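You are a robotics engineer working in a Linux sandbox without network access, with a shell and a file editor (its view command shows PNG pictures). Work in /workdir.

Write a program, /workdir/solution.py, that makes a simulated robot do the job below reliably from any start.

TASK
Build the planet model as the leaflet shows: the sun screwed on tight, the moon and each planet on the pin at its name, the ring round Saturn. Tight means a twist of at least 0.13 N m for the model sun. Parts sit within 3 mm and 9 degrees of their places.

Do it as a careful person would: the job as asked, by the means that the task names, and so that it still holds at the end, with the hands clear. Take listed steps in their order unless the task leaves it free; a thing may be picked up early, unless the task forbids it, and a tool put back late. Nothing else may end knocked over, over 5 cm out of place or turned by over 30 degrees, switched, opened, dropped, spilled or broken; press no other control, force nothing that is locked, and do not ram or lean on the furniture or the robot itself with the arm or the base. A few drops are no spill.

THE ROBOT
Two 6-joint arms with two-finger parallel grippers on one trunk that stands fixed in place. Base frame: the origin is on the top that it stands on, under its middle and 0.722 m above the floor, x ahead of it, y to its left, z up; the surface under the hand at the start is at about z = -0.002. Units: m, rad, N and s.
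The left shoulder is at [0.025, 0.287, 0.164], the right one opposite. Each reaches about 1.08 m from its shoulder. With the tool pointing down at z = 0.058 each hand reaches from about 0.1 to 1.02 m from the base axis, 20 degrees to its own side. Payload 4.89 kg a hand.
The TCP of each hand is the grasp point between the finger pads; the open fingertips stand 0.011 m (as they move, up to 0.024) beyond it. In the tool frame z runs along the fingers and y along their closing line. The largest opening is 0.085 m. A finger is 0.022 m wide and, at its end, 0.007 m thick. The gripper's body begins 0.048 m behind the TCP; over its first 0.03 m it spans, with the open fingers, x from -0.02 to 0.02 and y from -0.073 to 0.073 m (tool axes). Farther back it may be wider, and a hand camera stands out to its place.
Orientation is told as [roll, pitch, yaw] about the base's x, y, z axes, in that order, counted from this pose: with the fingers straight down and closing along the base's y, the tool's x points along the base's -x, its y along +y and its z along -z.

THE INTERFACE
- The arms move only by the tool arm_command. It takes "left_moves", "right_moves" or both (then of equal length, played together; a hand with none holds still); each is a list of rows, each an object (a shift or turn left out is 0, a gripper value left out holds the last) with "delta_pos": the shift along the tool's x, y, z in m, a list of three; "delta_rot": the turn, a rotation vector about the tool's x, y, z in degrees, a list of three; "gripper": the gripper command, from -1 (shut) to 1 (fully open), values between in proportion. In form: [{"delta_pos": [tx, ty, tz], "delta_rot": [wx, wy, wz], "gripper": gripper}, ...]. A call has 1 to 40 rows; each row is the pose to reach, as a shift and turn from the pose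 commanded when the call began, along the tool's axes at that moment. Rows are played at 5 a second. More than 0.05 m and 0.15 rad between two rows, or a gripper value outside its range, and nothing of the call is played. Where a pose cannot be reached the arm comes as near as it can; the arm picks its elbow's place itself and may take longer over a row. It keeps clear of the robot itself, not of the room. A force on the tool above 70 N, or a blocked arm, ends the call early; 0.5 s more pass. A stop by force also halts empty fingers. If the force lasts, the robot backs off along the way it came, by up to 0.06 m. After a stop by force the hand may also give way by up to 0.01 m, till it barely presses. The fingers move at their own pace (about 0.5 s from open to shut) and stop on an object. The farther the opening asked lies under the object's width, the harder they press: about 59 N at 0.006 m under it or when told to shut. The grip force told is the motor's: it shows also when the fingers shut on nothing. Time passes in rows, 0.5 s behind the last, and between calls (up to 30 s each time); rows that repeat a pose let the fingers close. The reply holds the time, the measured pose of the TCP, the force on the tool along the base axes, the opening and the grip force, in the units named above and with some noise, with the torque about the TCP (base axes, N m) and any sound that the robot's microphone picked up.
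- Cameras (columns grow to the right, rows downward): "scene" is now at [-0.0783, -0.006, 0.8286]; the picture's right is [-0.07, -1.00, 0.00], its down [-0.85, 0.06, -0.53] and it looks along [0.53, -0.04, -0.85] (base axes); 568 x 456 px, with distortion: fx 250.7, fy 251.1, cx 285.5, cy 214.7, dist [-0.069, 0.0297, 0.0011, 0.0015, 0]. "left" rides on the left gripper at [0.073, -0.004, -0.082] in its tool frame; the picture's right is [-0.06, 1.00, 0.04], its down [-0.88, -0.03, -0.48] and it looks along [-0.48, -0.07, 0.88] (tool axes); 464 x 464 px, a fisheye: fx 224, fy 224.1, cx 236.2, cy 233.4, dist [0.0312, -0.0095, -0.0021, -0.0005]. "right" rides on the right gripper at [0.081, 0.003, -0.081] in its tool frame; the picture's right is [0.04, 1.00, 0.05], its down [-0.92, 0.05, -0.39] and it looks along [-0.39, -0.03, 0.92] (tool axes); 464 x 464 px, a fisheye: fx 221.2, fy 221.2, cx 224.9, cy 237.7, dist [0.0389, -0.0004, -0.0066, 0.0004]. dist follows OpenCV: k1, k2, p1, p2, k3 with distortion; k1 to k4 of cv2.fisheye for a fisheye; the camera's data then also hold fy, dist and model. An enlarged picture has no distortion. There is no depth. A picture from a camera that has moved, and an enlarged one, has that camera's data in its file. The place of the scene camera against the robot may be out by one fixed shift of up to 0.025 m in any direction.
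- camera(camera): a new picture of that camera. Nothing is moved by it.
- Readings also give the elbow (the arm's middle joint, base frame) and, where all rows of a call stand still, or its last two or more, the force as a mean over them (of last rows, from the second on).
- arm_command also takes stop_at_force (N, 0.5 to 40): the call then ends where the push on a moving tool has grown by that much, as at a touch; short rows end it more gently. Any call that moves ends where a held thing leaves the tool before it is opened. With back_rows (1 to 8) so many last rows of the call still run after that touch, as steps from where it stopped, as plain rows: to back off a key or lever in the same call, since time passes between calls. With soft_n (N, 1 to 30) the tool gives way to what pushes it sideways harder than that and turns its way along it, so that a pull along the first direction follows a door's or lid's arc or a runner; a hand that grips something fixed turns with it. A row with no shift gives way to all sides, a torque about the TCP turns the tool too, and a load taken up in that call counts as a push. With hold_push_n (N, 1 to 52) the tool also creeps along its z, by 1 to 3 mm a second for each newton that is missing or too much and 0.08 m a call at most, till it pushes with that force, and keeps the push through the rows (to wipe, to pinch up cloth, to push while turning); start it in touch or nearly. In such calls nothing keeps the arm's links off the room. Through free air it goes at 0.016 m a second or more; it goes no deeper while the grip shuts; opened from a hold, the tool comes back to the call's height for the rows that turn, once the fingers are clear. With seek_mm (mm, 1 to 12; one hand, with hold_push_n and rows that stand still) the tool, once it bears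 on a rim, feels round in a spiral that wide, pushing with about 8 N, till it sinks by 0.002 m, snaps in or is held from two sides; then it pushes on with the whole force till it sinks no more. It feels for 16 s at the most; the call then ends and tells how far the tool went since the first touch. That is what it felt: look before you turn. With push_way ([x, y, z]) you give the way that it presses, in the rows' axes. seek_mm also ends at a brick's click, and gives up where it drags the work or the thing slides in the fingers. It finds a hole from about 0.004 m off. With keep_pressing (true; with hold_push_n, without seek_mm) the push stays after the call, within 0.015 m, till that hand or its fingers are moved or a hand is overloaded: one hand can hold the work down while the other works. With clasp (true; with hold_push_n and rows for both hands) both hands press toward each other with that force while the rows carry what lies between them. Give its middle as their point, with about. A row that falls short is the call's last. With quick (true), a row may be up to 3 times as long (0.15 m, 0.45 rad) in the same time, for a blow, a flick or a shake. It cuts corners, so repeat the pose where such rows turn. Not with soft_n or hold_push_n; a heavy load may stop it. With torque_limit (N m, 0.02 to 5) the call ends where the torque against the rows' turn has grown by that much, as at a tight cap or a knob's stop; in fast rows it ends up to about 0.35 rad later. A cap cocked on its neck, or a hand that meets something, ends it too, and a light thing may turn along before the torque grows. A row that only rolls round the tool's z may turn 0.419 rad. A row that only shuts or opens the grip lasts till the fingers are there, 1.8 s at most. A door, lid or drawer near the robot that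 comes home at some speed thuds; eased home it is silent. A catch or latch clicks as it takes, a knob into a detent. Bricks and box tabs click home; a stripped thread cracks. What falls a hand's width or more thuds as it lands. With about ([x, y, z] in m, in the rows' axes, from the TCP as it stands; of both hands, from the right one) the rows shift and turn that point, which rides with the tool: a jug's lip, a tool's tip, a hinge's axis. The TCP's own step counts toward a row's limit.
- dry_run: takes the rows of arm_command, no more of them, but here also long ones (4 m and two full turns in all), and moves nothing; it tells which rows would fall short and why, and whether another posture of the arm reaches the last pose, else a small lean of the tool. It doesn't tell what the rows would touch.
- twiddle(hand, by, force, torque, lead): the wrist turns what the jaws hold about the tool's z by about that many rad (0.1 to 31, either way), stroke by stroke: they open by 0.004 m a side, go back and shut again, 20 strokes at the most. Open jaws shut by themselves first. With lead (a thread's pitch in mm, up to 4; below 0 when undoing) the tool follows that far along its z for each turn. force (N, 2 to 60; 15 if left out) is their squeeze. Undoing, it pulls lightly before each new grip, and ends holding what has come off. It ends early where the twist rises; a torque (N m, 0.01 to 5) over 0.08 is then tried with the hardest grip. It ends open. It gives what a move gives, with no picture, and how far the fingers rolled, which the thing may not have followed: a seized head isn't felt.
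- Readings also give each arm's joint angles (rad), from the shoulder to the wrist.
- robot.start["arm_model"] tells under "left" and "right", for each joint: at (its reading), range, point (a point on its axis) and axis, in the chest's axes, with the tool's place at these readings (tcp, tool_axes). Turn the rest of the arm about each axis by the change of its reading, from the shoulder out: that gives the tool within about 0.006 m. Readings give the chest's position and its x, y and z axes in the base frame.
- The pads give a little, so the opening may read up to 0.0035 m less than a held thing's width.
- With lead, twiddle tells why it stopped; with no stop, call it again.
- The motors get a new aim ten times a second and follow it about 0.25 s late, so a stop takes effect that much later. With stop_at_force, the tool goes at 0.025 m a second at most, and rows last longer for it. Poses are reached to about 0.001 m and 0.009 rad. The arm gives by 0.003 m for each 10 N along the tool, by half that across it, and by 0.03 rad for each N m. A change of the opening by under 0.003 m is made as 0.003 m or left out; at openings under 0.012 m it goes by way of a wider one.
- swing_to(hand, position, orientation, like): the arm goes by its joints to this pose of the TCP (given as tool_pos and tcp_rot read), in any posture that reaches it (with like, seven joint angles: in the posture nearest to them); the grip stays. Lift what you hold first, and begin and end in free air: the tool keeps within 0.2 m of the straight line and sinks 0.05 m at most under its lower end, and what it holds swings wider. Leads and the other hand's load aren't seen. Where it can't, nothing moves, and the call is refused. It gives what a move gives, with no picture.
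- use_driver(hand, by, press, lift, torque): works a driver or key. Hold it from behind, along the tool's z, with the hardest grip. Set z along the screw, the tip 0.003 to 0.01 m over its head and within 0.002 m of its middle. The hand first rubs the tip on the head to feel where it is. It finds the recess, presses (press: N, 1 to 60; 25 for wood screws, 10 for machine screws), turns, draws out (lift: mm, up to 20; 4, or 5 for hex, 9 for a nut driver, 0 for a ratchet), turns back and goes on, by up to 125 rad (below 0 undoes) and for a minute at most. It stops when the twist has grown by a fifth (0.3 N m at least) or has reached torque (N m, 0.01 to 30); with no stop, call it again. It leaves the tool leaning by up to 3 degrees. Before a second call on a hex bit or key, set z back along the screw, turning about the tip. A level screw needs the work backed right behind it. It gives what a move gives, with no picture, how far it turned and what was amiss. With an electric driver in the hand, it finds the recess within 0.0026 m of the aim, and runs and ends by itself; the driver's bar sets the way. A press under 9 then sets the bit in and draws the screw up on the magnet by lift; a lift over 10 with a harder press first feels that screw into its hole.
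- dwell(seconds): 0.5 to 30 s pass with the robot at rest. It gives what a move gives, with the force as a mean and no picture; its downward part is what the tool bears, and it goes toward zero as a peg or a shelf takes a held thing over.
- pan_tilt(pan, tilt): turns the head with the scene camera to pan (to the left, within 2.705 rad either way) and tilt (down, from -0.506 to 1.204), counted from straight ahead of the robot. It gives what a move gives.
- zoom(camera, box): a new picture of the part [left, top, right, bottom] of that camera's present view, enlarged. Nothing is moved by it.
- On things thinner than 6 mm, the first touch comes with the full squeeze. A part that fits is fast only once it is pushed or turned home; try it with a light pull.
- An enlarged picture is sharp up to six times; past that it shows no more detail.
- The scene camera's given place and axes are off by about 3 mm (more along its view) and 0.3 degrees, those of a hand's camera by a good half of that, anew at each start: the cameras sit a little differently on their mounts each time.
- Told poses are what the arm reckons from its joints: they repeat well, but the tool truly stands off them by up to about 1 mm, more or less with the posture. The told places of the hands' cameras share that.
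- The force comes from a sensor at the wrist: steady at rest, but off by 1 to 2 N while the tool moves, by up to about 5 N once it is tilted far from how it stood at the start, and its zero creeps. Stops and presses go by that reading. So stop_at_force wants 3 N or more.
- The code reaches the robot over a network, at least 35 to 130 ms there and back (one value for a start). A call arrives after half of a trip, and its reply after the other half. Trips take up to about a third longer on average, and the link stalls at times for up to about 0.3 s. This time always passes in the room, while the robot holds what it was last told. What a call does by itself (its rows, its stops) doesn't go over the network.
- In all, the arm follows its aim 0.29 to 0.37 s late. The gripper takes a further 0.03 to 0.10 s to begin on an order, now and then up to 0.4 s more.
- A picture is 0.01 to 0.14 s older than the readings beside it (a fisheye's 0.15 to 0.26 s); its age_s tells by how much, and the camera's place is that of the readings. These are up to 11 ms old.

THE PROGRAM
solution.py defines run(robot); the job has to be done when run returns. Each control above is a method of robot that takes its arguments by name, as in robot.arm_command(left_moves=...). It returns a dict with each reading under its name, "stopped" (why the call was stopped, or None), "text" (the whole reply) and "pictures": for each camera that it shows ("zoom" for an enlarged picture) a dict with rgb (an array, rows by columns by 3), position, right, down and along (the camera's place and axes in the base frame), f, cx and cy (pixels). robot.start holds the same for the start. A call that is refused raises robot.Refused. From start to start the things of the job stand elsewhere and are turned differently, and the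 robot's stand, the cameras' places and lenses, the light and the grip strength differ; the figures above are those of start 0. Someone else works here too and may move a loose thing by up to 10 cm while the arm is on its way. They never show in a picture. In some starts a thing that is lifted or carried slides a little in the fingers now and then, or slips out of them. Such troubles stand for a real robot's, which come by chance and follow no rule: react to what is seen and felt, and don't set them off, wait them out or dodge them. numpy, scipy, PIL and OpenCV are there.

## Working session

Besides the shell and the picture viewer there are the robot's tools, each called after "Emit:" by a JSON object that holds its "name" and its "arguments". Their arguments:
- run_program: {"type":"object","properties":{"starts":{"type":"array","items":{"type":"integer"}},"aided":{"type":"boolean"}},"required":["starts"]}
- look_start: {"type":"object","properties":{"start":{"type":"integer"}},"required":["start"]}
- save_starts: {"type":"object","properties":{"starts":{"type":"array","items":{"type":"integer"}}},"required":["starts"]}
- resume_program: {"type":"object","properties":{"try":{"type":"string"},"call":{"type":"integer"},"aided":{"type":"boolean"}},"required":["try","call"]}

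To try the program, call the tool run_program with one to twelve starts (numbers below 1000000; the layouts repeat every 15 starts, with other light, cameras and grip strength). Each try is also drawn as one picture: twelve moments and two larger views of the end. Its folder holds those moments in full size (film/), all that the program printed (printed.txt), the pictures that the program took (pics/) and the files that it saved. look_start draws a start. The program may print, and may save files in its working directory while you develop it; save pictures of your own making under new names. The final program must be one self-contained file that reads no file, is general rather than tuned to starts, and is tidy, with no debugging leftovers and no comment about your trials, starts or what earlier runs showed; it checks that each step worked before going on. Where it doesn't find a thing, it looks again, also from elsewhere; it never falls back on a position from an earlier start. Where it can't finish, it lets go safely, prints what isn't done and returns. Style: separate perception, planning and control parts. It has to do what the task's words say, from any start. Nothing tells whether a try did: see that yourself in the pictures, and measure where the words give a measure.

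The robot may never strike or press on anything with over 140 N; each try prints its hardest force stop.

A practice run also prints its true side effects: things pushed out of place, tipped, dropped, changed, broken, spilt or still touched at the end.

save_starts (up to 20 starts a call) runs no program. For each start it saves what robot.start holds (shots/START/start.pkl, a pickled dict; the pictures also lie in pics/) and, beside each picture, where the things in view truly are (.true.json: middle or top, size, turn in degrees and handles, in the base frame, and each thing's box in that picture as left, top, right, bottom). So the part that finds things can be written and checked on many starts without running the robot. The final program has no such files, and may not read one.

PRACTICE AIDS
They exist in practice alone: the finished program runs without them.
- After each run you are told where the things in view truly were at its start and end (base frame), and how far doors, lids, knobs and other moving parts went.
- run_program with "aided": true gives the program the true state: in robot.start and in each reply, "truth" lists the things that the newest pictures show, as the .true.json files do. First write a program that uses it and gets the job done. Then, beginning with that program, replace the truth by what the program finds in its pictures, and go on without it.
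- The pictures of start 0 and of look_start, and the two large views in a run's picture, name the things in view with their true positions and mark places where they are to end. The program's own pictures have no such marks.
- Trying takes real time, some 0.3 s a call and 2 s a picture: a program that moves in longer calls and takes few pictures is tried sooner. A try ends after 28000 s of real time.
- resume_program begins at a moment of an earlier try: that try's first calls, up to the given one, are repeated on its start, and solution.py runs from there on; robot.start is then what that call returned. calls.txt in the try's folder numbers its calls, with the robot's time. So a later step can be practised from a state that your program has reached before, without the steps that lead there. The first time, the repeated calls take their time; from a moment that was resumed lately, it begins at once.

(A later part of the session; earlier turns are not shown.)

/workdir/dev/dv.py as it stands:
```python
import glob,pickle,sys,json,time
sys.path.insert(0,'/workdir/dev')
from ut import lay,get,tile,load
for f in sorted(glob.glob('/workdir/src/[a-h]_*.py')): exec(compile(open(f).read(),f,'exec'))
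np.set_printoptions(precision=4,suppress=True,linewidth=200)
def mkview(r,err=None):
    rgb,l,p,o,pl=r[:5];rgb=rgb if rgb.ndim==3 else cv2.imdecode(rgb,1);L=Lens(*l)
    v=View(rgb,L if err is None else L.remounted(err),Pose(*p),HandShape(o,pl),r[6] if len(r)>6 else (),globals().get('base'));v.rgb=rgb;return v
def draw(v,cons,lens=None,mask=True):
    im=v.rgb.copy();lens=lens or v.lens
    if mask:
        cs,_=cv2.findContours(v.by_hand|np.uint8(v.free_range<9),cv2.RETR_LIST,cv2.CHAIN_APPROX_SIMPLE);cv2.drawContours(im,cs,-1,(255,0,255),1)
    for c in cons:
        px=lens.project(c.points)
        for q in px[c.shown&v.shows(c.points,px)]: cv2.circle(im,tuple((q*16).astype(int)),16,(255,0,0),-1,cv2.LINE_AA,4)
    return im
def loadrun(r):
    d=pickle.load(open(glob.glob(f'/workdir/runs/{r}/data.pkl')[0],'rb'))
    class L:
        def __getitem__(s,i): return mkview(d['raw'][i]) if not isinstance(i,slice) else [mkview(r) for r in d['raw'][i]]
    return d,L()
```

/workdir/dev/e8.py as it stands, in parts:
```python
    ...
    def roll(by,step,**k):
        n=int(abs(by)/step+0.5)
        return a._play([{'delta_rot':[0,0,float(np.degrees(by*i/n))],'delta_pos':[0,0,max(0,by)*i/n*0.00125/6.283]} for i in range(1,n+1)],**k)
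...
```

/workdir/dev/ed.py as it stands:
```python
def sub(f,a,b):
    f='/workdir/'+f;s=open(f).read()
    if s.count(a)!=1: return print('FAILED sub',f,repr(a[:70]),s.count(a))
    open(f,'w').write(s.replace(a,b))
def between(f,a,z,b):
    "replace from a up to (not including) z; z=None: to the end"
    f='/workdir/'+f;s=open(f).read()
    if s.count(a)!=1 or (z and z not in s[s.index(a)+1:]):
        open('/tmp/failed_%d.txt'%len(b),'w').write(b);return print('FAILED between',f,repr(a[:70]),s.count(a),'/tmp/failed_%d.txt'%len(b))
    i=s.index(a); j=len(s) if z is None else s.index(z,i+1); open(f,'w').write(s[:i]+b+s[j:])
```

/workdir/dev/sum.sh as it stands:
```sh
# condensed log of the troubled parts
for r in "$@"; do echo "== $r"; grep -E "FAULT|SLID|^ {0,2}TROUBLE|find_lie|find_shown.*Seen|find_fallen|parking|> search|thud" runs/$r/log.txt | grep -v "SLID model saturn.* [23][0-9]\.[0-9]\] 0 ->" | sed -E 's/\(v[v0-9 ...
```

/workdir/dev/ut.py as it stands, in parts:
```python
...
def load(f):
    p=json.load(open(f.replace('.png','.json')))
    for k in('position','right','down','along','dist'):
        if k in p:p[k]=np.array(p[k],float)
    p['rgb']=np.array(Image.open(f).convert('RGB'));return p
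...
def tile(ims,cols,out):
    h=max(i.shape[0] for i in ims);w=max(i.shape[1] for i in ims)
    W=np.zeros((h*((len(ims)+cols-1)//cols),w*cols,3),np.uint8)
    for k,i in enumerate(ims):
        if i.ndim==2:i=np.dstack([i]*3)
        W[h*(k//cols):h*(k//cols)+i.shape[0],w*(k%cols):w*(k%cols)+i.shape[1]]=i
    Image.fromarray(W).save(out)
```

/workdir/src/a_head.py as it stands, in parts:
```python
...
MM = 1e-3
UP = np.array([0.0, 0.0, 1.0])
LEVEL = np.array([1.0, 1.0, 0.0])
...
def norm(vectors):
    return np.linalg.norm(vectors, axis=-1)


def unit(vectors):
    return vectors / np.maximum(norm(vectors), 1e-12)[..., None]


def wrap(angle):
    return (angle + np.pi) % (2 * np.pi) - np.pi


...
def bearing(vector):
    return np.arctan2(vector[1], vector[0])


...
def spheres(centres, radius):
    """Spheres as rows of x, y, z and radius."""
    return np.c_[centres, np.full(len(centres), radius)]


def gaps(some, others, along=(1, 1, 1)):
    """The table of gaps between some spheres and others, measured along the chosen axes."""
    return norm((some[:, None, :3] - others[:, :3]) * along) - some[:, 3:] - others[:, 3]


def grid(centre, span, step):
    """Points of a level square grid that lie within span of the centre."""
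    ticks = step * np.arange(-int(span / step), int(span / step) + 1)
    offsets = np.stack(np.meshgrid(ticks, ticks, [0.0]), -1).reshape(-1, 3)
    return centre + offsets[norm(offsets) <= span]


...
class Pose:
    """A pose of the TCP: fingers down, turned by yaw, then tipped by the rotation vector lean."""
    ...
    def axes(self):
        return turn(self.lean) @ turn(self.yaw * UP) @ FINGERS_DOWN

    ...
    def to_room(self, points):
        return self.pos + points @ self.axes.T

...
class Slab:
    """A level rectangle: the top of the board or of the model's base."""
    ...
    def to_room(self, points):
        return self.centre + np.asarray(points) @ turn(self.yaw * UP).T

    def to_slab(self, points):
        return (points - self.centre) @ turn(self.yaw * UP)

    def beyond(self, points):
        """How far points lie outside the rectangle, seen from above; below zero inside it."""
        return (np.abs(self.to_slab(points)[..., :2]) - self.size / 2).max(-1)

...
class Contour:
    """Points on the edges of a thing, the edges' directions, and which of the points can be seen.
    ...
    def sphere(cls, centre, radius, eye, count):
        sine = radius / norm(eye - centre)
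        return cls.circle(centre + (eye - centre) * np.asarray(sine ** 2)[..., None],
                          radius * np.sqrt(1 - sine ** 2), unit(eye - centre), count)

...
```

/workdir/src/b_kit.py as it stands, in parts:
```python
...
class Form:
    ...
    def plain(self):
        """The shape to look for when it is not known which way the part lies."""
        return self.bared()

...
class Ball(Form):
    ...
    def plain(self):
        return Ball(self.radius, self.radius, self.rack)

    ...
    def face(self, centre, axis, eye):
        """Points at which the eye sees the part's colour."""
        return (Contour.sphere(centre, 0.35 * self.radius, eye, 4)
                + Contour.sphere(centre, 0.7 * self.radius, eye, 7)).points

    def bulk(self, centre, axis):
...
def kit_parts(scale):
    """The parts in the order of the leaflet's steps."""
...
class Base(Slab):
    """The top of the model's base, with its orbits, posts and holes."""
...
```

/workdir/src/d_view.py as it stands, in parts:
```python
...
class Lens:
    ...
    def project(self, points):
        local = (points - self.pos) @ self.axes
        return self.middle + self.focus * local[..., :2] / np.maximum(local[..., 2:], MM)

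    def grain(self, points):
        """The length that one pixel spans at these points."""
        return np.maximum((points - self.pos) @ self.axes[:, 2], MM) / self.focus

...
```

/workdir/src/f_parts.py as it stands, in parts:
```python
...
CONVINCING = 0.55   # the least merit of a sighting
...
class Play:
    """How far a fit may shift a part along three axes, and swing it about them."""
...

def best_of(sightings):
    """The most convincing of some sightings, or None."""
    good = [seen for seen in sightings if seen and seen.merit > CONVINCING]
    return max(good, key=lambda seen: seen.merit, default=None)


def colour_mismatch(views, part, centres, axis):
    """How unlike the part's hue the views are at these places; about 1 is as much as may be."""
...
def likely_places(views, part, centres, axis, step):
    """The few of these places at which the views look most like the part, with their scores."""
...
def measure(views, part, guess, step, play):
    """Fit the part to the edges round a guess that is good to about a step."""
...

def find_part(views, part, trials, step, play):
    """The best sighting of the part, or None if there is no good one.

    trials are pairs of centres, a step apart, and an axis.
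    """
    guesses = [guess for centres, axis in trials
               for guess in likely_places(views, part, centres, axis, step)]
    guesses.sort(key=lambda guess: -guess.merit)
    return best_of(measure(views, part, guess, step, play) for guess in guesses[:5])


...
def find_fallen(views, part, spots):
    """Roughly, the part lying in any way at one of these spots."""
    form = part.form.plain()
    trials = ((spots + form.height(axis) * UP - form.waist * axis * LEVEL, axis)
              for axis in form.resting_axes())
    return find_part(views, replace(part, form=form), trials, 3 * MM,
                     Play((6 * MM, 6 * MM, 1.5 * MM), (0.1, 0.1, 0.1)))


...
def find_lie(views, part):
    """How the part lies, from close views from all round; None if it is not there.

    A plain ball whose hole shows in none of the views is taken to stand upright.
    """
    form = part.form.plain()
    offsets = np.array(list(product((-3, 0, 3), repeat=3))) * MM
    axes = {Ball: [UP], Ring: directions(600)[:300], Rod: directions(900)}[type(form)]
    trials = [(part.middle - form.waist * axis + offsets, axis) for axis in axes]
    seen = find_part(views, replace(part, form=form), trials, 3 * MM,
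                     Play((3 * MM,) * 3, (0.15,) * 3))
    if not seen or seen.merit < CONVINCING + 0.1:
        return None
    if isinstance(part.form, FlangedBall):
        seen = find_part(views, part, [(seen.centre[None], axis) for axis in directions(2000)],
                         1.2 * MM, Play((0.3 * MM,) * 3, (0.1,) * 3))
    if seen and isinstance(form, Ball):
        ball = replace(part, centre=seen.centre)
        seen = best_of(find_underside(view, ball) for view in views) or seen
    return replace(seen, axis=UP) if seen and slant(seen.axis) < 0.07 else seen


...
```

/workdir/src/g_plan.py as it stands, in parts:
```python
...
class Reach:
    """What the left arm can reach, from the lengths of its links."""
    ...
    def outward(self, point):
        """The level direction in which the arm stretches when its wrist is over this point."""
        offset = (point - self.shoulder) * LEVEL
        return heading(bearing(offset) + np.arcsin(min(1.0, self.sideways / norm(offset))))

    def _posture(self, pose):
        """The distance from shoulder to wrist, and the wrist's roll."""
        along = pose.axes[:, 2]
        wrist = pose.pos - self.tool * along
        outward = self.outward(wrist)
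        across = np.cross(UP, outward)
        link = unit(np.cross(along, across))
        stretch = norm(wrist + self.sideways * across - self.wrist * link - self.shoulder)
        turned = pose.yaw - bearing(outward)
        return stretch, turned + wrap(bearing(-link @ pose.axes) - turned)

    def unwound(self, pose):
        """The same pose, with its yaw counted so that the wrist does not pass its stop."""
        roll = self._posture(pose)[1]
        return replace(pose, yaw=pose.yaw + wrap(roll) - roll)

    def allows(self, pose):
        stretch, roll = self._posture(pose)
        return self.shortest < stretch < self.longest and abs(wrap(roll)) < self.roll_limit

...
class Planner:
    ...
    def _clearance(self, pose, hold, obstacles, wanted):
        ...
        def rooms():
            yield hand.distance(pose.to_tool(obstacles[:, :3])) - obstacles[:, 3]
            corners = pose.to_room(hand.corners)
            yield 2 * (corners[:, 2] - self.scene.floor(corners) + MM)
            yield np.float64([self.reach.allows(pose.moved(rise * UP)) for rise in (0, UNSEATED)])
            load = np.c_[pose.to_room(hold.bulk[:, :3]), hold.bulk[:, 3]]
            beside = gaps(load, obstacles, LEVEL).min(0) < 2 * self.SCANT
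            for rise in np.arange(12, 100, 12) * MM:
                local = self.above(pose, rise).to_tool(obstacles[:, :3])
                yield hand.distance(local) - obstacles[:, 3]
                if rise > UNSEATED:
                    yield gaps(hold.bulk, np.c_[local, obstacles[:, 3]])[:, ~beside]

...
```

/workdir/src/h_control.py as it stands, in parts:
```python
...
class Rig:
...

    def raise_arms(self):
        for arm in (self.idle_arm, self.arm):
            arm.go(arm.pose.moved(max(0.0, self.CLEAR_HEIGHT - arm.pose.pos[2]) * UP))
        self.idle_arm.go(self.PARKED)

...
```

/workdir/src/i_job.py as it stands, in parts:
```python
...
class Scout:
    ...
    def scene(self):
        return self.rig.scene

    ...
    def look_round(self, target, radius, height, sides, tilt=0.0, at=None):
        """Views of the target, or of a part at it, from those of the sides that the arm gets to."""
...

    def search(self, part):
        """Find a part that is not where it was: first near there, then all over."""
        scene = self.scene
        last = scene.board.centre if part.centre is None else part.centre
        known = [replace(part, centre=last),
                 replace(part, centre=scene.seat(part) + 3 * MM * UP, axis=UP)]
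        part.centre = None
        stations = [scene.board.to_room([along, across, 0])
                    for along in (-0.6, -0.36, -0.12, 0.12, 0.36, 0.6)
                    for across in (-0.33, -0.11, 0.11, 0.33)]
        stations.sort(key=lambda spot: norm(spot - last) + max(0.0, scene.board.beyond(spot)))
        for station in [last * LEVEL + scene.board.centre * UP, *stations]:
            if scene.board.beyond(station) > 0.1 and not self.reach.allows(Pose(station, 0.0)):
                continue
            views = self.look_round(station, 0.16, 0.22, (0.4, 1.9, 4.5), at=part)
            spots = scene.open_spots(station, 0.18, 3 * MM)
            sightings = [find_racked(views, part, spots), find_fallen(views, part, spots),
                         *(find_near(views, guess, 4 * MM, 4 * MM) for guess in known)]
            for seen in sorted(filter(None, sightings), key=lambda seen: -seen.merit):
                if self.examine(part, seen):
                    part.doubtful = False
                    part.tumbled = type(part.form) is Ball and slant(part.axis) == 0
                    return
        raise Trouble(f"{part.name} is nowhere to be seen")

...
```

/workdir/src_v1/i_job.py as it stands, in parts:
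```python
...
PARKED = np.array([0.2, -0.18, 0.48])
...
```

```bash
cd /workdir; sed -n '130,290p' runs/022_start31/log.txt | cut -c1-190 | grep -v "dwell" | head -120
```

```text
       TRUTH model sun [0.467, 0.027, 0.426] tilt 69 yaw -113.0 [0.383, 0.468]
    = find_shown v25 sun -> Seen([467.5, 27.2, 425.0],[0.922, 0.166, 0.349],0.71) (0.5s)
    #99 218.9 arm_c 8 [473.4, 31.9, 432.4] F [2.7, -0.6, -1.2] w 50.9 T -0.21
       SLID model sun [0.7, -0.2, 10.7] 69 -> [0.7, -0.8, 10.8] 80
       TRUTH model sun [0.468, 0.026, 0.425] tilt 80 yaw -53.0 [0.387, 0.463]
    = find_shown v26 sun -> Seen([469.5, 27.6, 425.0],[0.736, 0.658, 0.156],0.60) (0.5s)
    #102 224.0 arm_c 14 [199.4, -179.5, 480.7] F [0.4, 1.4, -0.2] w 85.1 T 0.0
  > insert sun Pose([512.1, -220.5, 68.9],1.20,33)
    #103 229.2 arm_c 22 [510.9, -220.4, 119.0] F [-0.6, -0.9, 0.4] w 50.9 T 0.09
       SLID model sun [0.7, -0.8, 10.8] 80 -> [0.4, -0.0, 10.4] 1
    > sight_hold
         TRUTH model sun [0.515, -0.217, 0.11] tilt 1 yaw -71.0 [0.084, 0.136]
      = find_held v27 sun -> Seen([515.0, -217.2, 109.7],[0.006, 0.002, 1.0],0.90) (0.1s)
    > sight_base sun
      = track_base (v28) Base([434.6, -128.4, 19.1],132.68,0.9790) -> Base([434.8, -128.5, 19.1],132.68,0.9790) (0.3s)
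    #108 233.3 arm_c 4 [512.5, -220.1, 82.2] F [0.2, -0.6, 0.2] w 50.9 T 0.11
    #109 236.1 arm_c 13 stop=7.0 [512.8, -220.0, 75.1] F [-0.1, -0.9, 1.4] w 50.9 T 0.14 stopped in row 11 FORCE
       TRUTH planet model base [0.436, -0.129, 0.022] tilt 0 yaw 133.0 [-0.001, 0.045]
  > screw_on sun
    #110 237.1 arm_c 1 [512.8, -220.0, 75.1] F [0.2, -0.7, 0.6] w 63.8 T 0.12
       TRUTH model sun [0.517, -0.217, 0.066] tilt 0 yaw -70.0 [0.041, 0.091]
    #111 239.8 arm_c 10 [516.3, -217.2, 72.7] F [1.2, 0.0, -0.4] w 63.8 T 0.02
    #113 242.7 arm_c 1 [516.6, -217.1, 73.5] F [1.2, 0.6, 2.9] w 51.3 T 0.01
       HELD model sun [-0.2, 0.6, 7.5] 0
       TRUTH planet model base [0.435, -0.129, 0.022] tilt 0 yaw 133.0 [-0.001, 0.045]
    #114 244.3 arm_c 5 hold=5 [516.6, -217.1, 73.5] F [0.8, 0.9, 4.5] w 51.3 T 0.0
    #115 253.7 arm_c 39 torq=0.08 [516.8, -216.7, 72.6] F [1.9, -0.2, 3.4] w 51.3 T 0.04
    #116 254.7 arm_c 1 [516.0, -216.7, 70.4] F [1.2, 0.0, 0.0] w 64.2 T 0.01
       TRUTH model sun [0.516, -0.217, 0.065] tilt 0 yaw 49.0 [0.04, 0.09]
    #117 262.2 arm_c 34 [517.0, -217.5, 72.5] F [0.5, 0.1, -0.1] w 64.2 T 0.01
    #118 263.1 arm_c 1 [516.3, -216.4, 73.6] F [1.0, -0.4, -0.2] w 64.2 T 0.02
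    #119 264.1 arm_c 1 [516.1, -217.4, 72.6] F [0.7, 0.2, 0.1] w 64.2 T 0.02
    #121 267.0 arm_c 1 [516.3, -217.5, 73.1] F [0.4, 0.1, 2.6] w 51.7 T 0.02
       HELD model sun [-0.5, 0.2, 8.1] 0
    #122 268.7 arm_c 5 hold=5 [516.3, -217.6, 73.1] F [0.0, 0.8, 4.3] w 51.7 T 0.01
    #123 277.2 arm_c 39 torq=0.08 [516.4, -217.3, 72.5] F [0.1, 0.6, 4.2] w 51.7 T 0.02
    #124 278.8 arm_c 1 [516.4, -217.3, 72.5] F [0.1, -0.2, -0.1] w 64.2 T 0.01
       TRUTH model sun [0.516, -0.217, 0.064] tilt 0 yaw 169.0 [0.039, 0.089]
    #125 286.2 arm_c 34 [516.7, -217.0, 70.2] F [0.0, -0.2, 0.0] w 64.2 T 0.02
    #126 287.2 arm_c 1 [516.5, -216.7, 73.4] F [0.3, 0.0, 0.0] w 64.2 T 0.01
    #128 290.0 arm_c 1 [516.4, -216.8, 73.9] F [0.3, 0.1, 1.8] w 51.7 T 0.0
       HELD model sun [0.1, 0.4, 9.9] 0
    #129 291.7 arm_c 5 hold=5 [516.4, -216.8, 73.8] F [-0.2, 0.4, 3.9] w 51.7 T 0.0
    #130 301.0 arm_c 39 torq=0.08 [516.4, -217.0, 73.0] F [0.0, 1.0, 4.2] w 51.7 T 0.01
    #131 302.5 arm_c 1 [516.4, -217.0, 73.0] F [0.6, 0.0, 0.0] w 64.2 T 0.0
       TRUTH model sun [0.517, -0.217, 0.063] tilt 0 yaw -71.0 [0.038, 0.088]
    #132 310.0 arm_c 34 [516.7, -217.3, 70.0] F [0.5, -0.2, 0.3] w 64.2 T 0.02
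    #133 310.9 arm_c 1 [515.9, -216.3, 72.8] F [0.7, 0.3, 0.2] w 64.2 T 0.0
    #134 311.8 arm_c 1 [517.0, -217.2, 73.2] F [0.2, 0.0, -0.4] w 64.2 T 0.02
    #136 314.6 arm_c 1 [516.9, -217.4, 73.9] F [-0.3, 0.2, 2.7] w 51.7 T 0.0
       HELD model sun [-0.4, -0.1, 10.9] 0
       TRUTH planet model base [0.436, -0.129, 0.022] tilt 0 yaw 133.0 [-0.001, 0.045]
    #137 316.3 arm_c 5 hold=5 [516.9, -217.4, 73.9] F [-0.4, 1.1, 3.9] w 51.7 T 0.0
    #138 328.8 arm_c 39 torq=0.08 [517.2, -217.2, 72.9] F [0.3, 0.5, 4.9] w 51.7 T 0.05
    #139 330.3 arm_c 1 [517.2, -217.2, 72.9] F [0.7, 0.4, 0.3] w 64.2 T 0.02
    #140 337.8 arm_c 34 [516.5, -216.9, 70.2] F [0.8, 0.2, -0.6] w 64.2 T 0.02
    #141 338.7 arm_c 1 [516.5, -217.0, 73.4] F [1.1, -0.7, 0.3] w 64.2 T 0.01
    #143 341.5 arm_c 1 [516.5, -217.1, 74.1] F [0.8, 0.1, 2.4] w 51.7 T 0.01
       HELD model sun [-0.2, 0.5, 11.1] 0
       TRUTH planet model base [0.435, -0.129, 0.022] tilt 0 yaw 133.0 [-0.001, 0.045]
    #144 343.2 arm_c 5 hold=5 [516.5, -217.1, 74.1] F [0.5, 0.7, 4.4] w 51.7 T -0.01
    #145 352.5 arm_c 39 torq=0.08 [515.7, -217.4, 73.3] F [1.5, 0.0, 3.5] w 51.7 T 0.04
    #146 354.0 arm_c 1 [515.7, -217.4, 73.3] F [0.4, -0.1, 0.1] w 64.2 T 0.02
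       TRUTH model sun [0.516, -0.217, 0.062] tilt 0 yaw 168.0 [0.037, 0.087]
    #147 361.5 arm_c 34 [517.0, -216.7, 70.2] F [0.4, 0.0, 0.5] w 64.2 T 0.02
    #148 362.4 arm_c 1 [516.0, -216.4, 73.1] F [0.7, 0.0, 0.0] w 64.2 T 0.01
    #149 363.3 arm_c 1 [516.7, -217.5, 73.3] F [0.6, -0.3, -0.7] w 64.2 T 0.02
    #151 366.1 arm_c 1 [516.7, -217.7, 73.8] F [-0.2, 0.0, 2.3] w 51.7 T 0.0
       HELD model sun [-0.8, 0.6, 11.8] 0
    #152 367.8 arm_c 5 hold=5 [516.7, -217.8, 73.8] F [-0.3, 0.6, 4.2] w 51.7 T -0.01
    #153 370.0 arm_c 39 torq=0.08 [516.4, -217.7, 73.7] F [0.4, -0.2, 0.9] w 51.7 T -0.04 stopped in row 8 (left hand): the torque grew by the amount asked; the commanded pose is now the mea
    #154 371.1 arm_c 1 [516.4, -217.7, 73.6] F [1.0, 0.0, -0.1] w 63.5 T 0.02
    #155 373.2 arm_c 7 [516.6, -216.7, 72.5] F [1.1, 0.7, -0.1] w 63.5 T 0.03
    #157 376.0 arm_c 1 [516.5, -217.0, 73.3] F [0.9, 0.4, -0.1] w 52.4 T 0.05
       HELD model sun [-0.1, 0.5, 11.3] 0
    > tighten 0.03
      #158 377.3 arm_c 3 [516.5, -217.0, 73.3] F [0.4, -0.2, -0.4] w 52.4 T 0.1
      #159 378.6 arm_c 3 [516.5, -217.0, 73.3] F [0.5, -0.5, -0.9] w 52.4 T 0.1
      #160 379.9 arm_c 3 [516.5, -217.0, 73.3] F [1.0, -0.2, -0.2] w 52.4 T 0.1
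      #161 381.2 arm_c 3 [516.5, -217.0, 73.3] F [0.8, 0.4, 0.2] w 52.4 T 0.11
      #162 382.5 arm_c 3 [516.5, -217.0, 73.2] F [0.7, -0.1, -0.1] w 52.4 T 0.11
      #163 383.8 arm_c 3 [516.5, -217.0, 73.2] F [0.5, 0.0, -0.4] w 52.4 T 0.11
      #164 385.1 arm_c 3 [516.6, -217.0, 73.2] F [0.1, -0.5, -0.1] w 52.4 T 0.12
      #165 386.4 arm_c 3 [516.6, -217.0, 73.2] F [0.5, -0.2, 0.0] w 52.4 T 0.11
      #166 387.7 arm_c 3 [516.6, -217.0, 73.2] F [0.6, -0.2, -0.4] w 52.4 T 0.13
      #167 389.0 arm_c 3 [516.6, -217.0, 73.2] F [0.3, 0.3, 0.5] w 52.4 T 0.13
      #168 390.3 arm_c 3 [516.6, -217.0, 73.2] F [0.8, 0.4, 0.4] w 52.4 T 0.14
      #169 391.6 arm_c 3 [516.6, -217.0, 73.2] F [0.3, -0.1, 0.0] w 52.4 T 0.12
      #170 392.9 arm_c 3 [516.6, -217.0, 73.2] F [0.2, -0.3, 0.1] w 52.4 T 0.14
      #171 394.1 arm_c 3 [516.6, -217.0, 73.2] F [0.6, -0.6, 0.4] w 52.4 T 0.14
      #172 395.5 arm_c 3 [516.6, -217.0, 73.2] F [0.4, -0.2, 0.1] w 52.4 T 0.13
      #173 396.8 arm_c 3 [516.6, -217.0, 73.2] F [0.6, -0.2, 0.0] w 52.4 T 0.14
      #174 398.1 arm_c 3 [516.6, -217.0, 73.2] F [0.6, -0.4, -0.2] w 52.4 T 0.13
      #175 399.4 arm_c 3 [516.6, -217.0, 73.2] F [0.3, -0.2, 0.2] w 52.4 T 0.14
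      #176 400.6 arm_c 3 [516.6, -217.0, 73.2] F [0.5, 0.1, 0.1] w 52.4 T 0.18
      #177 401.9 arm_c 3 [516.6, -217.0, 73.1] F [0.3, -0.2, 0.1] w 52.4 T 0.65
    < tighten True
  > let_go sun
    #178 403.0 arm_c 1 [516.6, -217.0, 73.1] F [0.8, 0.0, -0.1] w 63.8 T 0.03
    #179 404.5 arm_c 4 [516.5, -216.9, 122.7] F [0.7, -0.3, 0.1] w 63.8 T 0.01
  > check_seat sun
    > sight_base sun
      = track_base (v29) Base([434.8, -128.5, 19.1],132.68,0.9790) -> Base([434.7, -129.0, 19.1],132.69,0.9790) (0.3s)
    > sight_part sun
      = find_near (v30) sun 0.008 0 -> Seen([516.5, -216.8, 60.2],[0.0, 0.0, 1.0],0.92) (0.1s)
    < sight_part [0.0, 0.2, 0.0]
> grip Mercury
  = grasp  Mercury -> Pose([230.4, 122.4, 28.5],-1.44,0) (0.3s)
  #184 413.5 arm_c 26 [230.7, 123.4, 78.9] F [0.9, 0.3, 0.0] w 63.8 T 0.03
  #185 414.6 arm_c 1 [230.7, 123.4, 78.7] F [1.3, 0.2, 0.2] w 29.3 T 0.03
  > sight_part Mercury
    = find_near (v31) Mercury 0.008 0 -> Seen([230.5, 122.6, 14.1],[0.0, 0.0, 1.0],0.90) (0.1s)
  < sight_part [0.1, 0.2, 0.0]
  #188 418.9 arm_c 11 stop=7.0 [230.8, 122.7, 29.1] F [1.2, -0.1, 0.4] w 29.3 T 0.02
  #189 420.0 arm_c 1 [230.8, 122.7, 29.3] F [0.9, -0.3, 0.7] w 17.5 T 0.02
     HELD model mercury [0.3, 0.2, 15.3] 0
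#190 421.7 arm_c 5 [231.1, 122.4, 46.9] F [0.3, -0.2, -0.8] w 17.5 T 0.01
#191 428.1 arm_c 28 [590.2, -125.8, 43.4] F [-0.9, -2.2, 2.6] w 17.5 T 0.04
   SLID model mercury [0.3, 0.2, 15.3] 0 -> [-0.0, -0.6, 15.0] 46
FAULT Mercury
```

View /workdir/runs/022_start31/film.png

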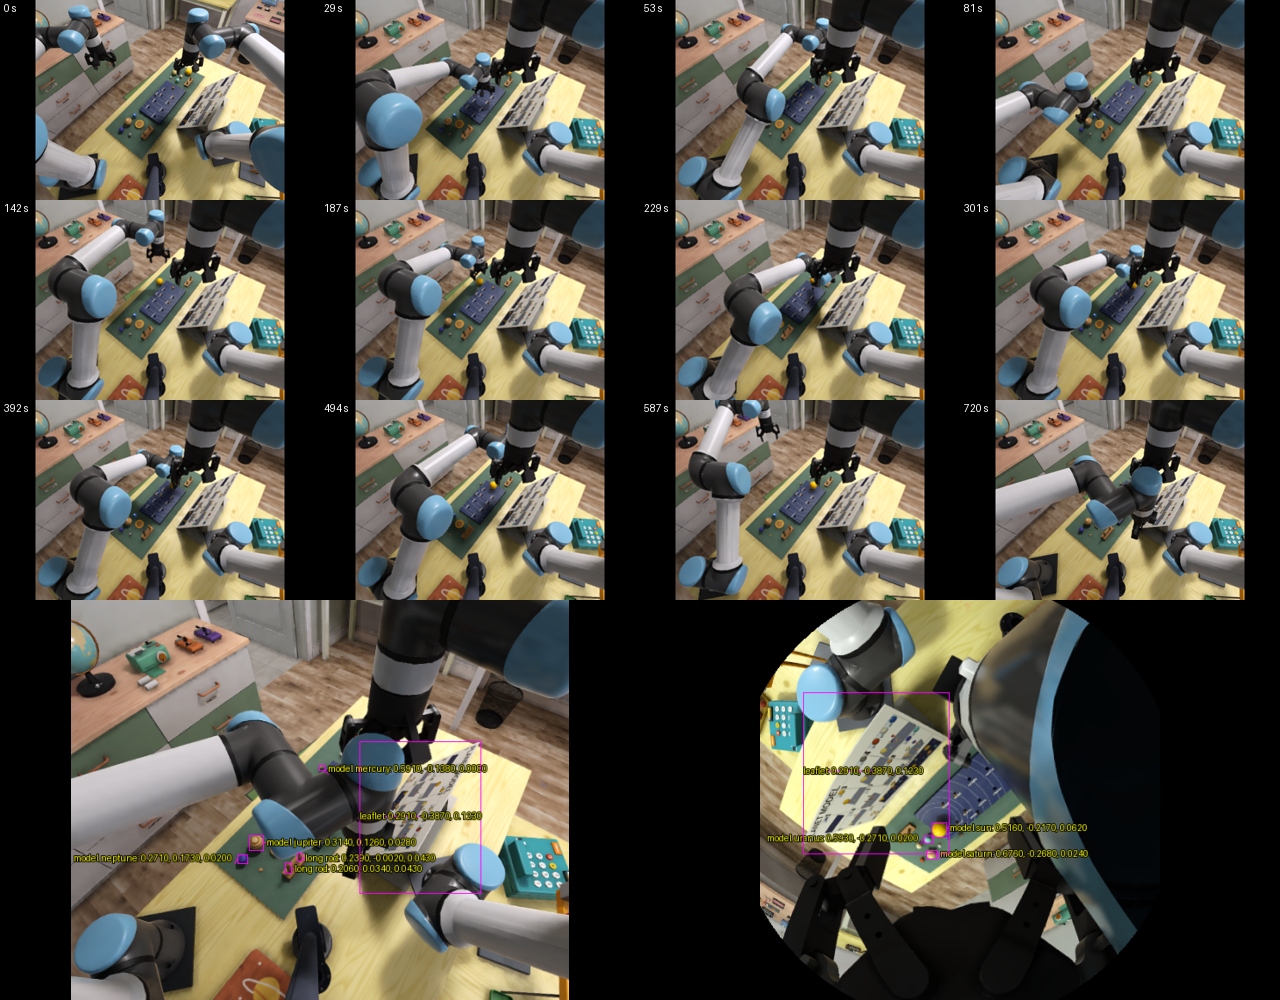

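```bash
cd /workdir; sed -n '262,285p' runs/022_start31/log.txt | cut -c1-170; grep -h "heard" runs/0{19,20,21,22}*/log.txt | sed -E 's/.*(heard.*)/\1/' | sort | uniq -c; grep -h -B1 "< tighten True" runs/0{17,18,19,20,21,22}*/log.txt | grep -o "T [0-9.]*$" | tr '\n' ' '; cat dev/ex.py | head -40
```

```text
FAULT Mercury
> let_go Mercury
  #192 429.2 arm_c 1 [590.1, -125.8, 43.3] F [-0.3, -2.1, 2.5] w 29.6 T 0.09
     TRUTH model mercury [0.592, -0.139, 0.008] tilt 171 yaw -30.0 [-0.002, 0.018]
  #193 430.7 arm_c 4 [590.3, -126.1, 94.0] F [-0.7, -1.7, 1.6] w 29.6 T 0.02
     TRUTH model mercury [0.591, -0.138, 0.008] tilt 180 yaw -30.0 [-0.001, 0.016]
#194 432.0 arm_c 1 [590.3, -126.0, 93.9] F [-0.6, -2.0, 1.4] w 85.1 T 0.03
#195 434.6 dwell [590.3, -126.0, 94.0] F [-0.8, -2.3, 1.5] w 85.1 T 0.02
> advance Mercury
  > search Mercury
    #196 439.5 arm_c 21 [592.7, -114.8, 219.6] F [0.8, -0.2, -1.2] w 85.1 T 0.02
    #197 440.6 dwell [592.7, -114.7, 219.5] F [0.7, -0.5, -1.5] w 85.1 T 0.02
    #199 444.2 arm_c 14 [592.7, -114.8, 219.3] F [0.5, 0.5, -0.5] w 85.1 T 0.01
    #200 445.3 dwell [592.7, -114.8, 219.2] F [0.4, 0.1, -0.7] w 85.1 T 0.02
    #202 450.7 arm_c 23 [592.0, -114.2, 219.3] F [0.4, -0.5, -0.2] w 85.1 T 0.03
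    #203 451.8 dwell [592.0, -114.2, 219.3] F [0.6, 0.1, -0.2] w 85.1 T 0.03
    = find_racked (v32,v33,v34) Mercury .. -> None (0.5s)
    = find_fallen (v32,v33,v34) Mercury .. -> None (0.6s)
    = find_near (v32,v33,v34) Mercury 0.004 0.004 -> None (0.2s)
    = find_near (v32,v33,v34) Mercury 0.004 0.004 -> None (0.0s)
    #205 460.9 arm_c 34 [620.3, -121.7, 220.0] F [0.3, 0.4, -0.6] w 85.1 T 0.0
    #206 461.9 dwell [620.3, -121.7, 220.1] F [0.8, 0.2, -0.5] w 85.1 T 0.0
    #208 465.6 arm_c 14 [619.9, -121.8, 219.2] F [0.1, -0.7, 0.1] w 85.1 T 0.01
    #209 466.6 dwell [619.9, -121.8, 219.2] F [0.1, -0.4, 0.0] w 85.1 T 0.02
      3 heard: thud
T 0.28 T 0.51 T 0.26 T 0.5 T 0.65 exec(open('/workdir/dev/dv.py').read())
import re
ims=[]
for arg in sys.argv[1:]:
  run,names=arg.split(':'); d,V=loadrun(run)
  for l in open(f'/workdir/runs/{run}/log.txt'):
    m=re.match(r'EXAM (.*) (\[.*\]) (\[.*\])',l)
    if m and m[1] in names.split(','):
        for i in eval(m[3]):
            v=V[i]; im=np.uint8(255*(cv2.resize(v.rgb,(220,220),interpolation=cv2.INTER_AREA)/255)**0.5)[::-1,::-1].copy(); cv2.putText(im,m[1]+' %d'%np.degrees(slant(unit(v.lens.pos-eval(m[2])))),(3,14),0,0.5,(255,255,0),1); ims.append(im)
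tile(ims,8,'/workdir/pics/a.png')
```

```bash
cd /workdir; cat > /tmp/m.py <<'E'
exec(open('/workdir/dev/dv.py').read())
d,V=loadrun('022_start31'); base=Base(*d['base']); board=Slab(*d['board']); print(board)
parts=kit_parts(base.scale); p=parts[1]; vs=V[32:35]
c=np.array([0.591,-0.138,0.008]); print(board.to_slab(c), board.size)
ims=[]
for v in vs:
    q=v.lens.project(c).astype(int); print(q, v.rgb.shape, v.lens.grain(c))
    ims.append(cv2.resize(v.rgb,(400,400)))
for v in vs:
    q=v.lens.project(c).astype(int)
    ims.append(cv2.resize(v.rgb[q[1]-40:q[1]+40,q[0]-40:q[0]+40],(400,400),interpolation=cv2.INTER_CUBIC))
tile(ims,3,'/workdir/pics/a.png')
pp=replace(p,form=p.form.plain())
g=grid(c*LEVEL+(board.centre[2]+pp.form.radius)*UP,0.01,0.003)
for s in likely_places(vs,pp,g,UP,0.003):
    m=measure(vs,pp,s,0.003,Play((6*MM,6*MM,1.5*MM),(0.1,)*3)); print(s,m,colour_mismatch(vs,pp,m.centre[None],UP))
print(colour_mismatch(vs,pp,g,UP))
E
python3 /tmp/m.py
```

```text
Slab(centre=array([ 0.4575, -0.1118, -0.0005]), yaw=np.float64(2.3387411976724017), size=array([0.7832, 0.3133]))
[-0.1116 -0.0778  0.0085] [0.7832 0.3133]
[251 267] (464, 464, 3) 0.0007838852038683953
[230 299] (464, 464, 3) 0.0008181147639571796
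[202 251] (464, 464, 3) 0.0007713020076123535
Sighting(centre=array([ 0.591 , -0.141 ,  0.0086]), axis=array([0., 0., 1.]), merit=np.float64(0.5164761254587289)) Sighting(centre=array([ 0.5908, -0.1382,  0.0077]), axis=array([0., 0., 1.]), merit=np.float64(0.46161247976488906)) [1.1676]
Sighting(centre=array([ 0.591 , -0.132 ,  0.0086]), axis=array([0., 0., 1.]), merit=np.float64(0.11957645649889884)) Sighting(centre=array([ 0.5896, -0.1322,  0.0087]), axis=array([0., 0., 1.]), merit=np.float64(0.3269763994396925)) [1.1157]
Sighting(centre=array([ 0.582 , -0.138 ,  0.0086]), axis=array([0., 0., 1.]), merit=np.float64(-0.21377799735667458)) Sighting(centre=array([ 0.5825, -0.1389,  0.0083]), axis=array([0., 0., 1.]), merit=np.float64(0.09341748364406427)) [1.2097]
Sighting(centre=array([ 0.6   , -0.135 ,  0.0086]), axis=array([0., 0., 1.]), merit=np.float64(-0.3159551716766531)) Sighting(centre=array([ 0.5996, -0.1344,  0.0081]), axis=array([0., 0., 1.]), merit=np.float64(-0.006816748410150036)) [1.19]
[1.3189 1.3498 1.3178 1.2433 1.281  1.1532 1.1673 1.2648 1.2278 1.1123 0.9392 1.0329 1.0409 0.9574 1.2171 1.1703 1.1861 0.6417 1.1806 0.9563 1.0944 1.2056 1.2478 1.1662 1.1532 1.0215 0.913  1.1458
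 1.1632 1.1069 1.0966 1.242  1.1455 1.2133 1.2805 1.2568 1.176 ]
```

View /workdir/pics/a.png

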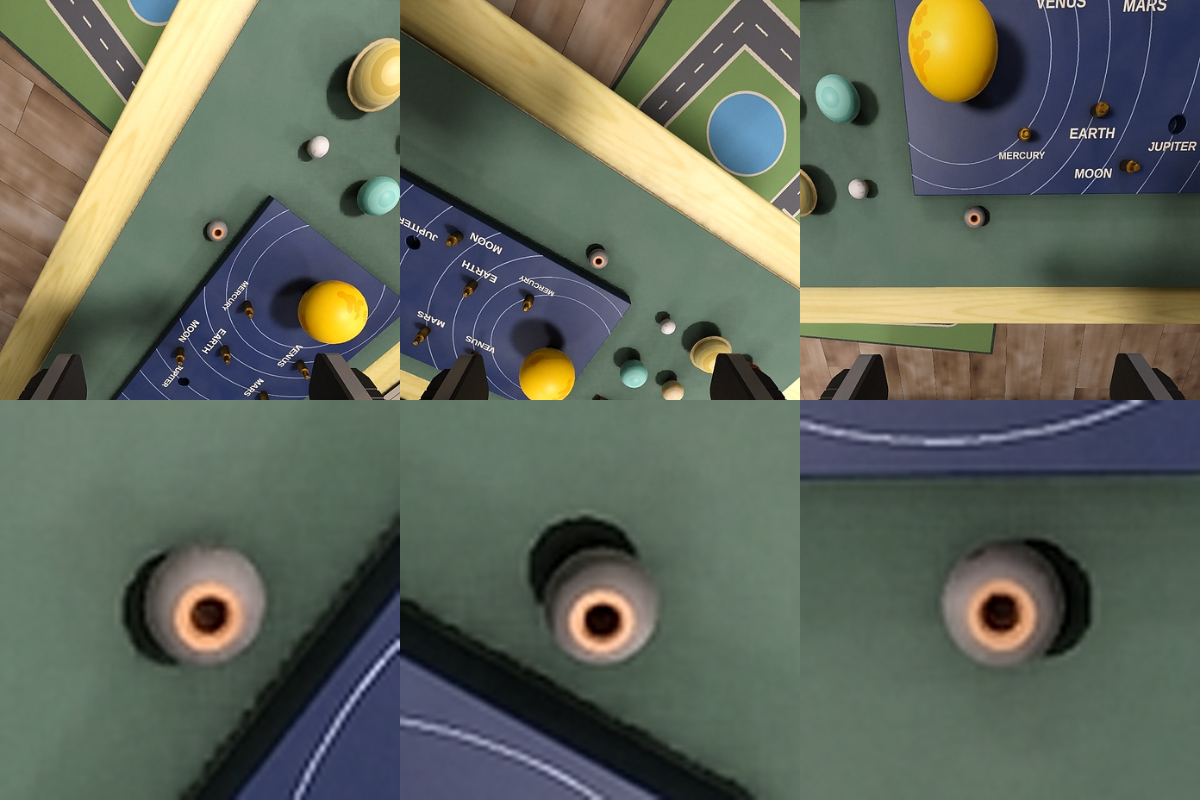

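```bash
cd /workdir; cat > /tmp/m.py <<'E'
exec(open('/workdir/dev/dv.py').read())
import re
st=pickle.load(open('shots/0/start.pkl','rb')); R=Reach(st); print(vars(R))
print(np.array(st['arm_model']['left']['point']))
for l in range(0,65,10):
    pose=Pose(np.array([0.6,0,0.03]),0.0,-np.radians(l)*np.cross(UP,R.outward(np.array([0.5,0,0]))))
    along=pose.axes[:,2]; wrist=pose.pos-R.tool*along; out=R.outward(wrist); ac=np.cross(UP,out); link=unit(np.cross(along,ac))
    print(l,along,wrist,wrist-R.wrist*link)
E
python3 /tmp/m.py; for r in runs/01[0-9]_*; do echo -n "$r: "; grep -h -E "= grasp|> insert" $r/log.txt | grep -oE ",[0-9]+\)" | tr -d ',)' | sort -n | tail -1; done 2>/dev/null | tr '\n' ';'; head -30 dev/t2.py dev/t3.py
```

```text
{'shoulder': array([0.0599, 0.4198, 0.1639]), 'sideways': np.float64(0.13397866), 'wrist': np.float64(0.09997268999999992), 'tool': np.float64(0.24202173), 'longest': np.float64(0.8090856683466763), 'shortest': 0.17, 'roll_limit': 2.93433}
[[0.06   0.42   0.    ]
 [0.0246 0.2866 0.    ]
 [0.0246 0.2866 0.    ]
 [0.1039 0.4011 0.4224]
 [0.4749 0.3025 0.3429]
 [0.4423 0.1798 0.3429]
 [0.5388 0.154  0.2429]]
0 [ 0.  0. -1.] [0.6   0.    0.272] [0.5106 0.0447 0.272 ]
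10 [ 0.149  -0.0892 -0.9848] [0.5639 0.0216 0.2683] [0.4757 0.0652 0.251 ]
20 [ 0.2934 -0.1758 -0.9397] [0.529  0.0425 0.2574] [0.4445 0.0837 0.2233]
30 [ 0.4289 -0.2569 -0.866 ] [0.4962 0.0622 0.2396] [0.418  0.0996 0.1898]
40 [ 0.5514 -0.3303 -0.766 ] [0.4665 0.0799 0.2154] [0.3971 0.1127 0.1513]
50 [ 0.6572 -0.3936 -0.6428] [0.441  0.0953 0.1856] [0.3825 0.1224 0.1092]
60 [ 0.7429 -0.445  -0.5   ] [0.4202 0.1077 0.151 ] [0.3745 0.1286 0.0646]
runs/010_start0: runs/011_start0: runs/012_start0: runs/013_start4: 6;runs/014_start4: runs/015_start4: runs/016_start17: 36;runs/016_start22: 39;runs/016_start4: 6;runs/017_start30: 19;runs/017_start31: 22;runs/017_start32: 34;runs/017_start33: 14;runs/017_start35: runs/017_start36: 11;runs/017_start38: 14;runs/017_start39: 12;runs/017_start40: 6;runs/017_start41: 14;runs/017_start42: runs/017_start43: 3;runs/018_start44: 15;runs/018_start49: 6;runs/019_start33: 14;runs/019_start35: 33;runs/019_start39: 12;==> dev/t2.py <==
exec(open('/workdir/dev/dv.py').read())
import re
ims=[]
for run in ('018_start44','018_start49'):
  d,V=loadrun(run); base=Base(*d['base']); parts={p.name:p for p in kit_parts(base.scale)}; log=open(f'/workdir/runs/{run}/log.txt').read()
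  for m in re.finditer(r'EXAM (.*) (\[.*\]) (\[.*\])',log):
    p=parts[m[1]]
    if type(p.form) is not Ball: continue
    tilt=re.search(f'LIES {m[1]} .* (\\d+)\n',log)[1]
    p.centre=np.array(eval(m[2])); vs=[V[i] for i in eval(m[3])]; t=time.time()
    s=find_lie(vs,p)
    if not s: print(p.name,tilt,'NOT FOUND'); continue
    p.centre=s.centre
    us=[find_underside(v,p) for v in vs]
    print(p.name,tilt,'merit %.2f'%s.merit,'h %.2f'%((s.centre[2]-d['board'][0][2]-p.form.foot)/(p.form.radius-p.form.foot)),[u and (round(np.degrees(slant(u.axis))),round(np.degrees(bearing(u.axis))),float(round(u.merit,2)),round(float(u.centre),2)) for u in us],'%.1fs'%(time.time()-t))
    for v,u in zip(vs,us):
        if u: ims.append(cv2.resize(draw(v,[Underside(5.1*MM,np.sqrt(p.form.radius**2-(5.1*MM)**2),0,3.3*MM).contour(p.centre,u.axis,v.lens.pos,24)],mask=False),(230,230),interpolation=cv2.INTER_AREA))
tile(ims,8,'/workdir/pics/a.png')

==> dev/t3.py <==
exec(open('/workdir/dev/dv.py').read())
import re,resource
ims=[]
for run in sys.argv[1:]:
  d,V=loadrun(run); base=Base(*d['base']); parts={p.name:p for p in kit_parts(base.scale)}; log=open(f'/workdir/runs/{run}/log.txt').read()
  sc=Scene(base,Slab(*d['board']),list(parts.values()))
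  lies={m[1]:(np.array(eval(m[2])),m[3]) for m in re.finditer(r'LIES (.*?) (\[.*?\]) .* (\d+)\n',log)}
  exam={m[1]:eval(m[3]) for m in re.finditer(r'EXAM (.*) (\[.*\]) (\[.*\])',log)}
  for m in re.finditer(r'STATION (\S+) (\[.*\])',log):
    vs=[V[i] for i in eval(m[2])]; st=sc.board.to_room([float(m[1]),-0.11,0]); spots=grid(st,0.18,3*MM); spots[:,2]=sc.ground(spots,4*MM); spots=spots[sc.ground(spots,-4*MM)==spots[:,2]]
    for p in parts.values():
        c=lies[p.name][0]
        if type(p.form) is Ball or norm(c-st)>0.17: continue
        t=time.time(); s=find_fallen(vs,p,spots)
        if s: p.centre,p.axis=s.centre,s.axis
        rep=lambda s:s and (((p.middle-c)/MM).round().tolist(),round(np.degrees(slant(s.axis))),round(np.degrees(bearing(s.axis))),round(float(s.merit),2))
        print(p.name,lies[p.name][1],rep(s),'%.1fs'%(time.time()-t),end=' ')
        if s and norm(p.middle-c)<0.02:
            es=[V[i] for i in exam[p.name]]; s=find_lie(es,p)
            if s: p.centre,p.axis=s.centre,s.axis
            print('->',rep(s),end='')
            ims+=[cv2.resize(draw(v,[p.form.bared().contour(p.centre,p.axis,v.lens.pos,48)],mask=False),(230,230),interpolation=cv2.INTER_AREA) for v in es]
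        print(flush=True)
tile(ims,8,'/workdir/pics/a.png')
```

```bash
cd /workdir; cat > /tmp/e.py <<'E'
exec(open('/workdir/dev/ed.py').read())
between('src/g_plan.py','    def _posture(self, pose):','    def unwound(self','''    def _wrist(self, pose):
        """Where the wrist begins, the axis about which it turns there, and the way it goes on."""
        along = pose.axes[:, 2]
        bend = pose.pos - self.tool * along
        across = np.cross(UP, self.outward(bend))
        link = unit(np.cross(along, across))
        return bend - self.wrist * link, across, link

    def _posture(self, pose):
        """The distance from the shoulder to the forearm's end, and the wrist's roll."""
        joint, across, link = self._wrist(pose)
        stretch = norm(joint + self.sideways * across - self.shoulder)
        turned = pose.yaw - bearing(np.cross(across, UP))
        return stretch, turned + wrap(bearing(-link @ pose.axes) - turned)

    def bulk(self, pose):
        """Spheres that fill the forearm's end and the wrist, which come low when the hand leans."""
        joint, across, _ = self._wrist(pose)
        return spheres(np.linspace(joint, joint + self.sideways * across, 4), 65 * MM)

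''')
sub('src/g_plan.py','''            load = np.c_[pose.to_room(hold''','''            wrist = self.reach.bulk(pose)
            yield np.c_[gaps(wrist, obstacles), wrist[:, 2] - wrist[:, 3] - self.scene.base.centre[2]]
            load = np.c_[pose.to_room(hold''')
sub('src/b_kit.py','''        """Points at which the eye sees the part's colour."""
        return (Contour.sphere(centre, 0.35 * self.radius, eye, 4)
                + Contour.sphere(centre, 0.7 * self.radius, eye, 7)).points
''','''        """Points at most of which the eye sees the part's colour, whichever way it lies."""
        return Contour.sphere(centre, 0.75 * self.radius, eye, 11).points
''')
sub('src/f_parts.py','''def best_of(sightings):
    """The most convincing of some sightings, or None."""
    good = [seen for seen in sightings if seen and seen.merit > CONVINCING]''','''def best_of(sightings, least=CONVINCING):
    """The most convincing of some sightings, or None."""
    good = [seen for seen in sightings if seen and seen.merit > least]''')
sub('src/f_parts.py','def find_part(views, part, trials, step, play):','def find_part(views, part, trials, step, play, least=CONVINCING):')
sub('src/f_parts.py','return best_of(measure(views, part, guess, step, play) for guess in guesses[:5])','return best_of((measure(views, part, guess, step, play) for guess in guesses[:5]), least)')
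sub('src/f_parts.py','''Play((6 * MM, 6 * MM, 1.5 * MM), (0.1, 0.1, 0.1)))''','''Play((6 * MM, 6 * MM, 1.5 * MM), (0.1, 0.1, 0.1)), CONVINCING - 0.1)''')
sub('src/f_parts.py','''                     Play((3 * MM,) * 3, (0.15,) * 3))
    if not seen or seen.merit < CONVINCING + 0.1:
        return None
    if isinstance(part.form, FlangedBall):''','''                     Play((3 * MM,) * 3, (0.15,) * 3), CONVINCING + 0.1)
    if seen and isinstance(part.form, FlangedBall):''')
between('src/i_job.py','''        stations = [scene.board.to_room([along, across, 0])''','''            views = self.look_round(station, 0.16''','''        for station in self.stations(last * LEVEL + scene.board.centre * UP):
''')
sub('src/i_job.py','''    def search(self, part):''','''    def stations(self, first):
        """Spots from over which the board and the table in reach round it can be searched."""
        board = self.scene.board
        spots = board.to_room(list(product((-0.55, -0.33, -0.11, 0.11, 0.33, 0.55),
                                           (-0.3, -0.1, 0.1, 0.3), [0])))
        spots = [spot for spot in spots if board.beyond(spot) < 0 or self.rig.gets_over(spot)]
        return [first, *sorted(spots, key=lambda spot: norm(spot - first) + board.beyond(spot))]

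    def search(self, part):''')
sub('src/h_control.py','''    def raise_arms(self):''','''    def gets_over(self, spot):
        """Whether the hand can work over this spot, clear of the trunk and of the other arm."""
        return (self.reach.allows(Pose(spot, 0.0)) and spot[0] > 0.17
                and norm((spot - self.PARKED.pos) * LEVEL) > 0.22)

    def raise_arms(self):''')
E
python3 /tmp/e.py; cat > /tmp/m.py <<'E'
exec(open('/workdir/dev/dv.py').read())
for r in ['017_start30','017_start31','017_start32','017_start33','017_start36','017_start38','017_start39','017_start40','017_start41','017_start43','018_start44','018_start49','019_start35']:
    d,V=loadrun(r); b=Slab(*d['board']); print(r,b.centre,np.degrees(b.yaw).round(),b.to_room([[0.33,0.1,0],[0.33,-0.1,0],[-0.33,0.1,0],[-0.33,-0.1,0]])[:,:2].round(2).tolist())
E
python3 /tmp/m.py; ls dev
```

```text
017_start30 [ 0.4385 -0.1186  0.0071] 130.0 [[0.15, 0.07], [0.3, 0.2], [0.57, -0.44], [0.73, -0.31]]
017_start31 [ 0.4547 -0.1089 -0.0008] 134.0 [[0.15, 0.06], [0.3, 0.2], [0.61, -0.42], [0.76, -0.28]]
017_start32 [ 0.5071 -0.1349  0.0041] 128.0 [[0.23, 0.06], [0.38, 0.19], [0.63, -0.46], [0.79, -0.33]]
017_start33 [ 0.4481 -0.0618  0.0035] 140.0 [[0.13, 0.07], [0.26, 0.23], [0.64, -0.35], [0.77, -0.2]]
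017_start36 [ 0.4531 -0.0847  0.007 ] 140.0 [[0.14, 0.05], [0.26, 0.2], [0.64, -0.37], [0.77, -0.22]]
017_start38 [ 0.4642 -0.0841  0.0022] 132.0 [[0.17, 0.09], [0.32, 0.23], [0.61, -0.4], [0.76, -0.26]]
017_start39 [ 0.442  -0.0684  0.0075] 136.0 [[0.14, 0.09], [0.27, 0.23], [0.61, -0.37], [0.75, -0.23]]
017_start40 [ 0.3936 -0.0315  0.0089] 140.0 [[0.08, 0.1], [0.21, 0.26], [0.58, -0.32], [0.71, -0.17]]
017_start41 [ 0.4705 -0.0853  0.0027] 132.0 [[0.18, 0.09], [0.32, 0.23], [0.62, -0.4], [0.77, -0.26]]
017_start43 [ 0.4451 -0.0307  0.0028] 140.0 [[0.13, 0.1], [0.26, 0.26], [0.63, -0.32], [0.76, -0.17]]
018_start44 [ 0.4489 -0.1015 -0.0017] 132.0 [[0.15, 0.08], [0.3, 0.21], [0.6, -0.41], [0.74, -0.28]]
018_start49 [ 0.3942 -0.0512  0.0037] 138.0 [[0.08, 0.1], [0.22, 0.24], [0.57, -0.35], [0.71, -0.2]]
019_start35 [ 0.4974 -0.1595 -0.    ] 126.0 [[0.22, 0.05], [0.38, 0.17], [0.61, -0.49], [0.77, -0.37]]
dv.py
e1.py
e2.py
e3.py
e4.py
e5.py
e6.py
e7.py
e8.py
e9.py
ed.py
ex.py
held.py
hue.py
kit1.py
lib0.py
pl.py
reach.py
sf.py
sum.sh
sv.py
t1.py
t2.py
t3.py
t4.py
trace.py
ut.py
x_balls.py
x_drop.py
x_fault.py
x_park.py
```

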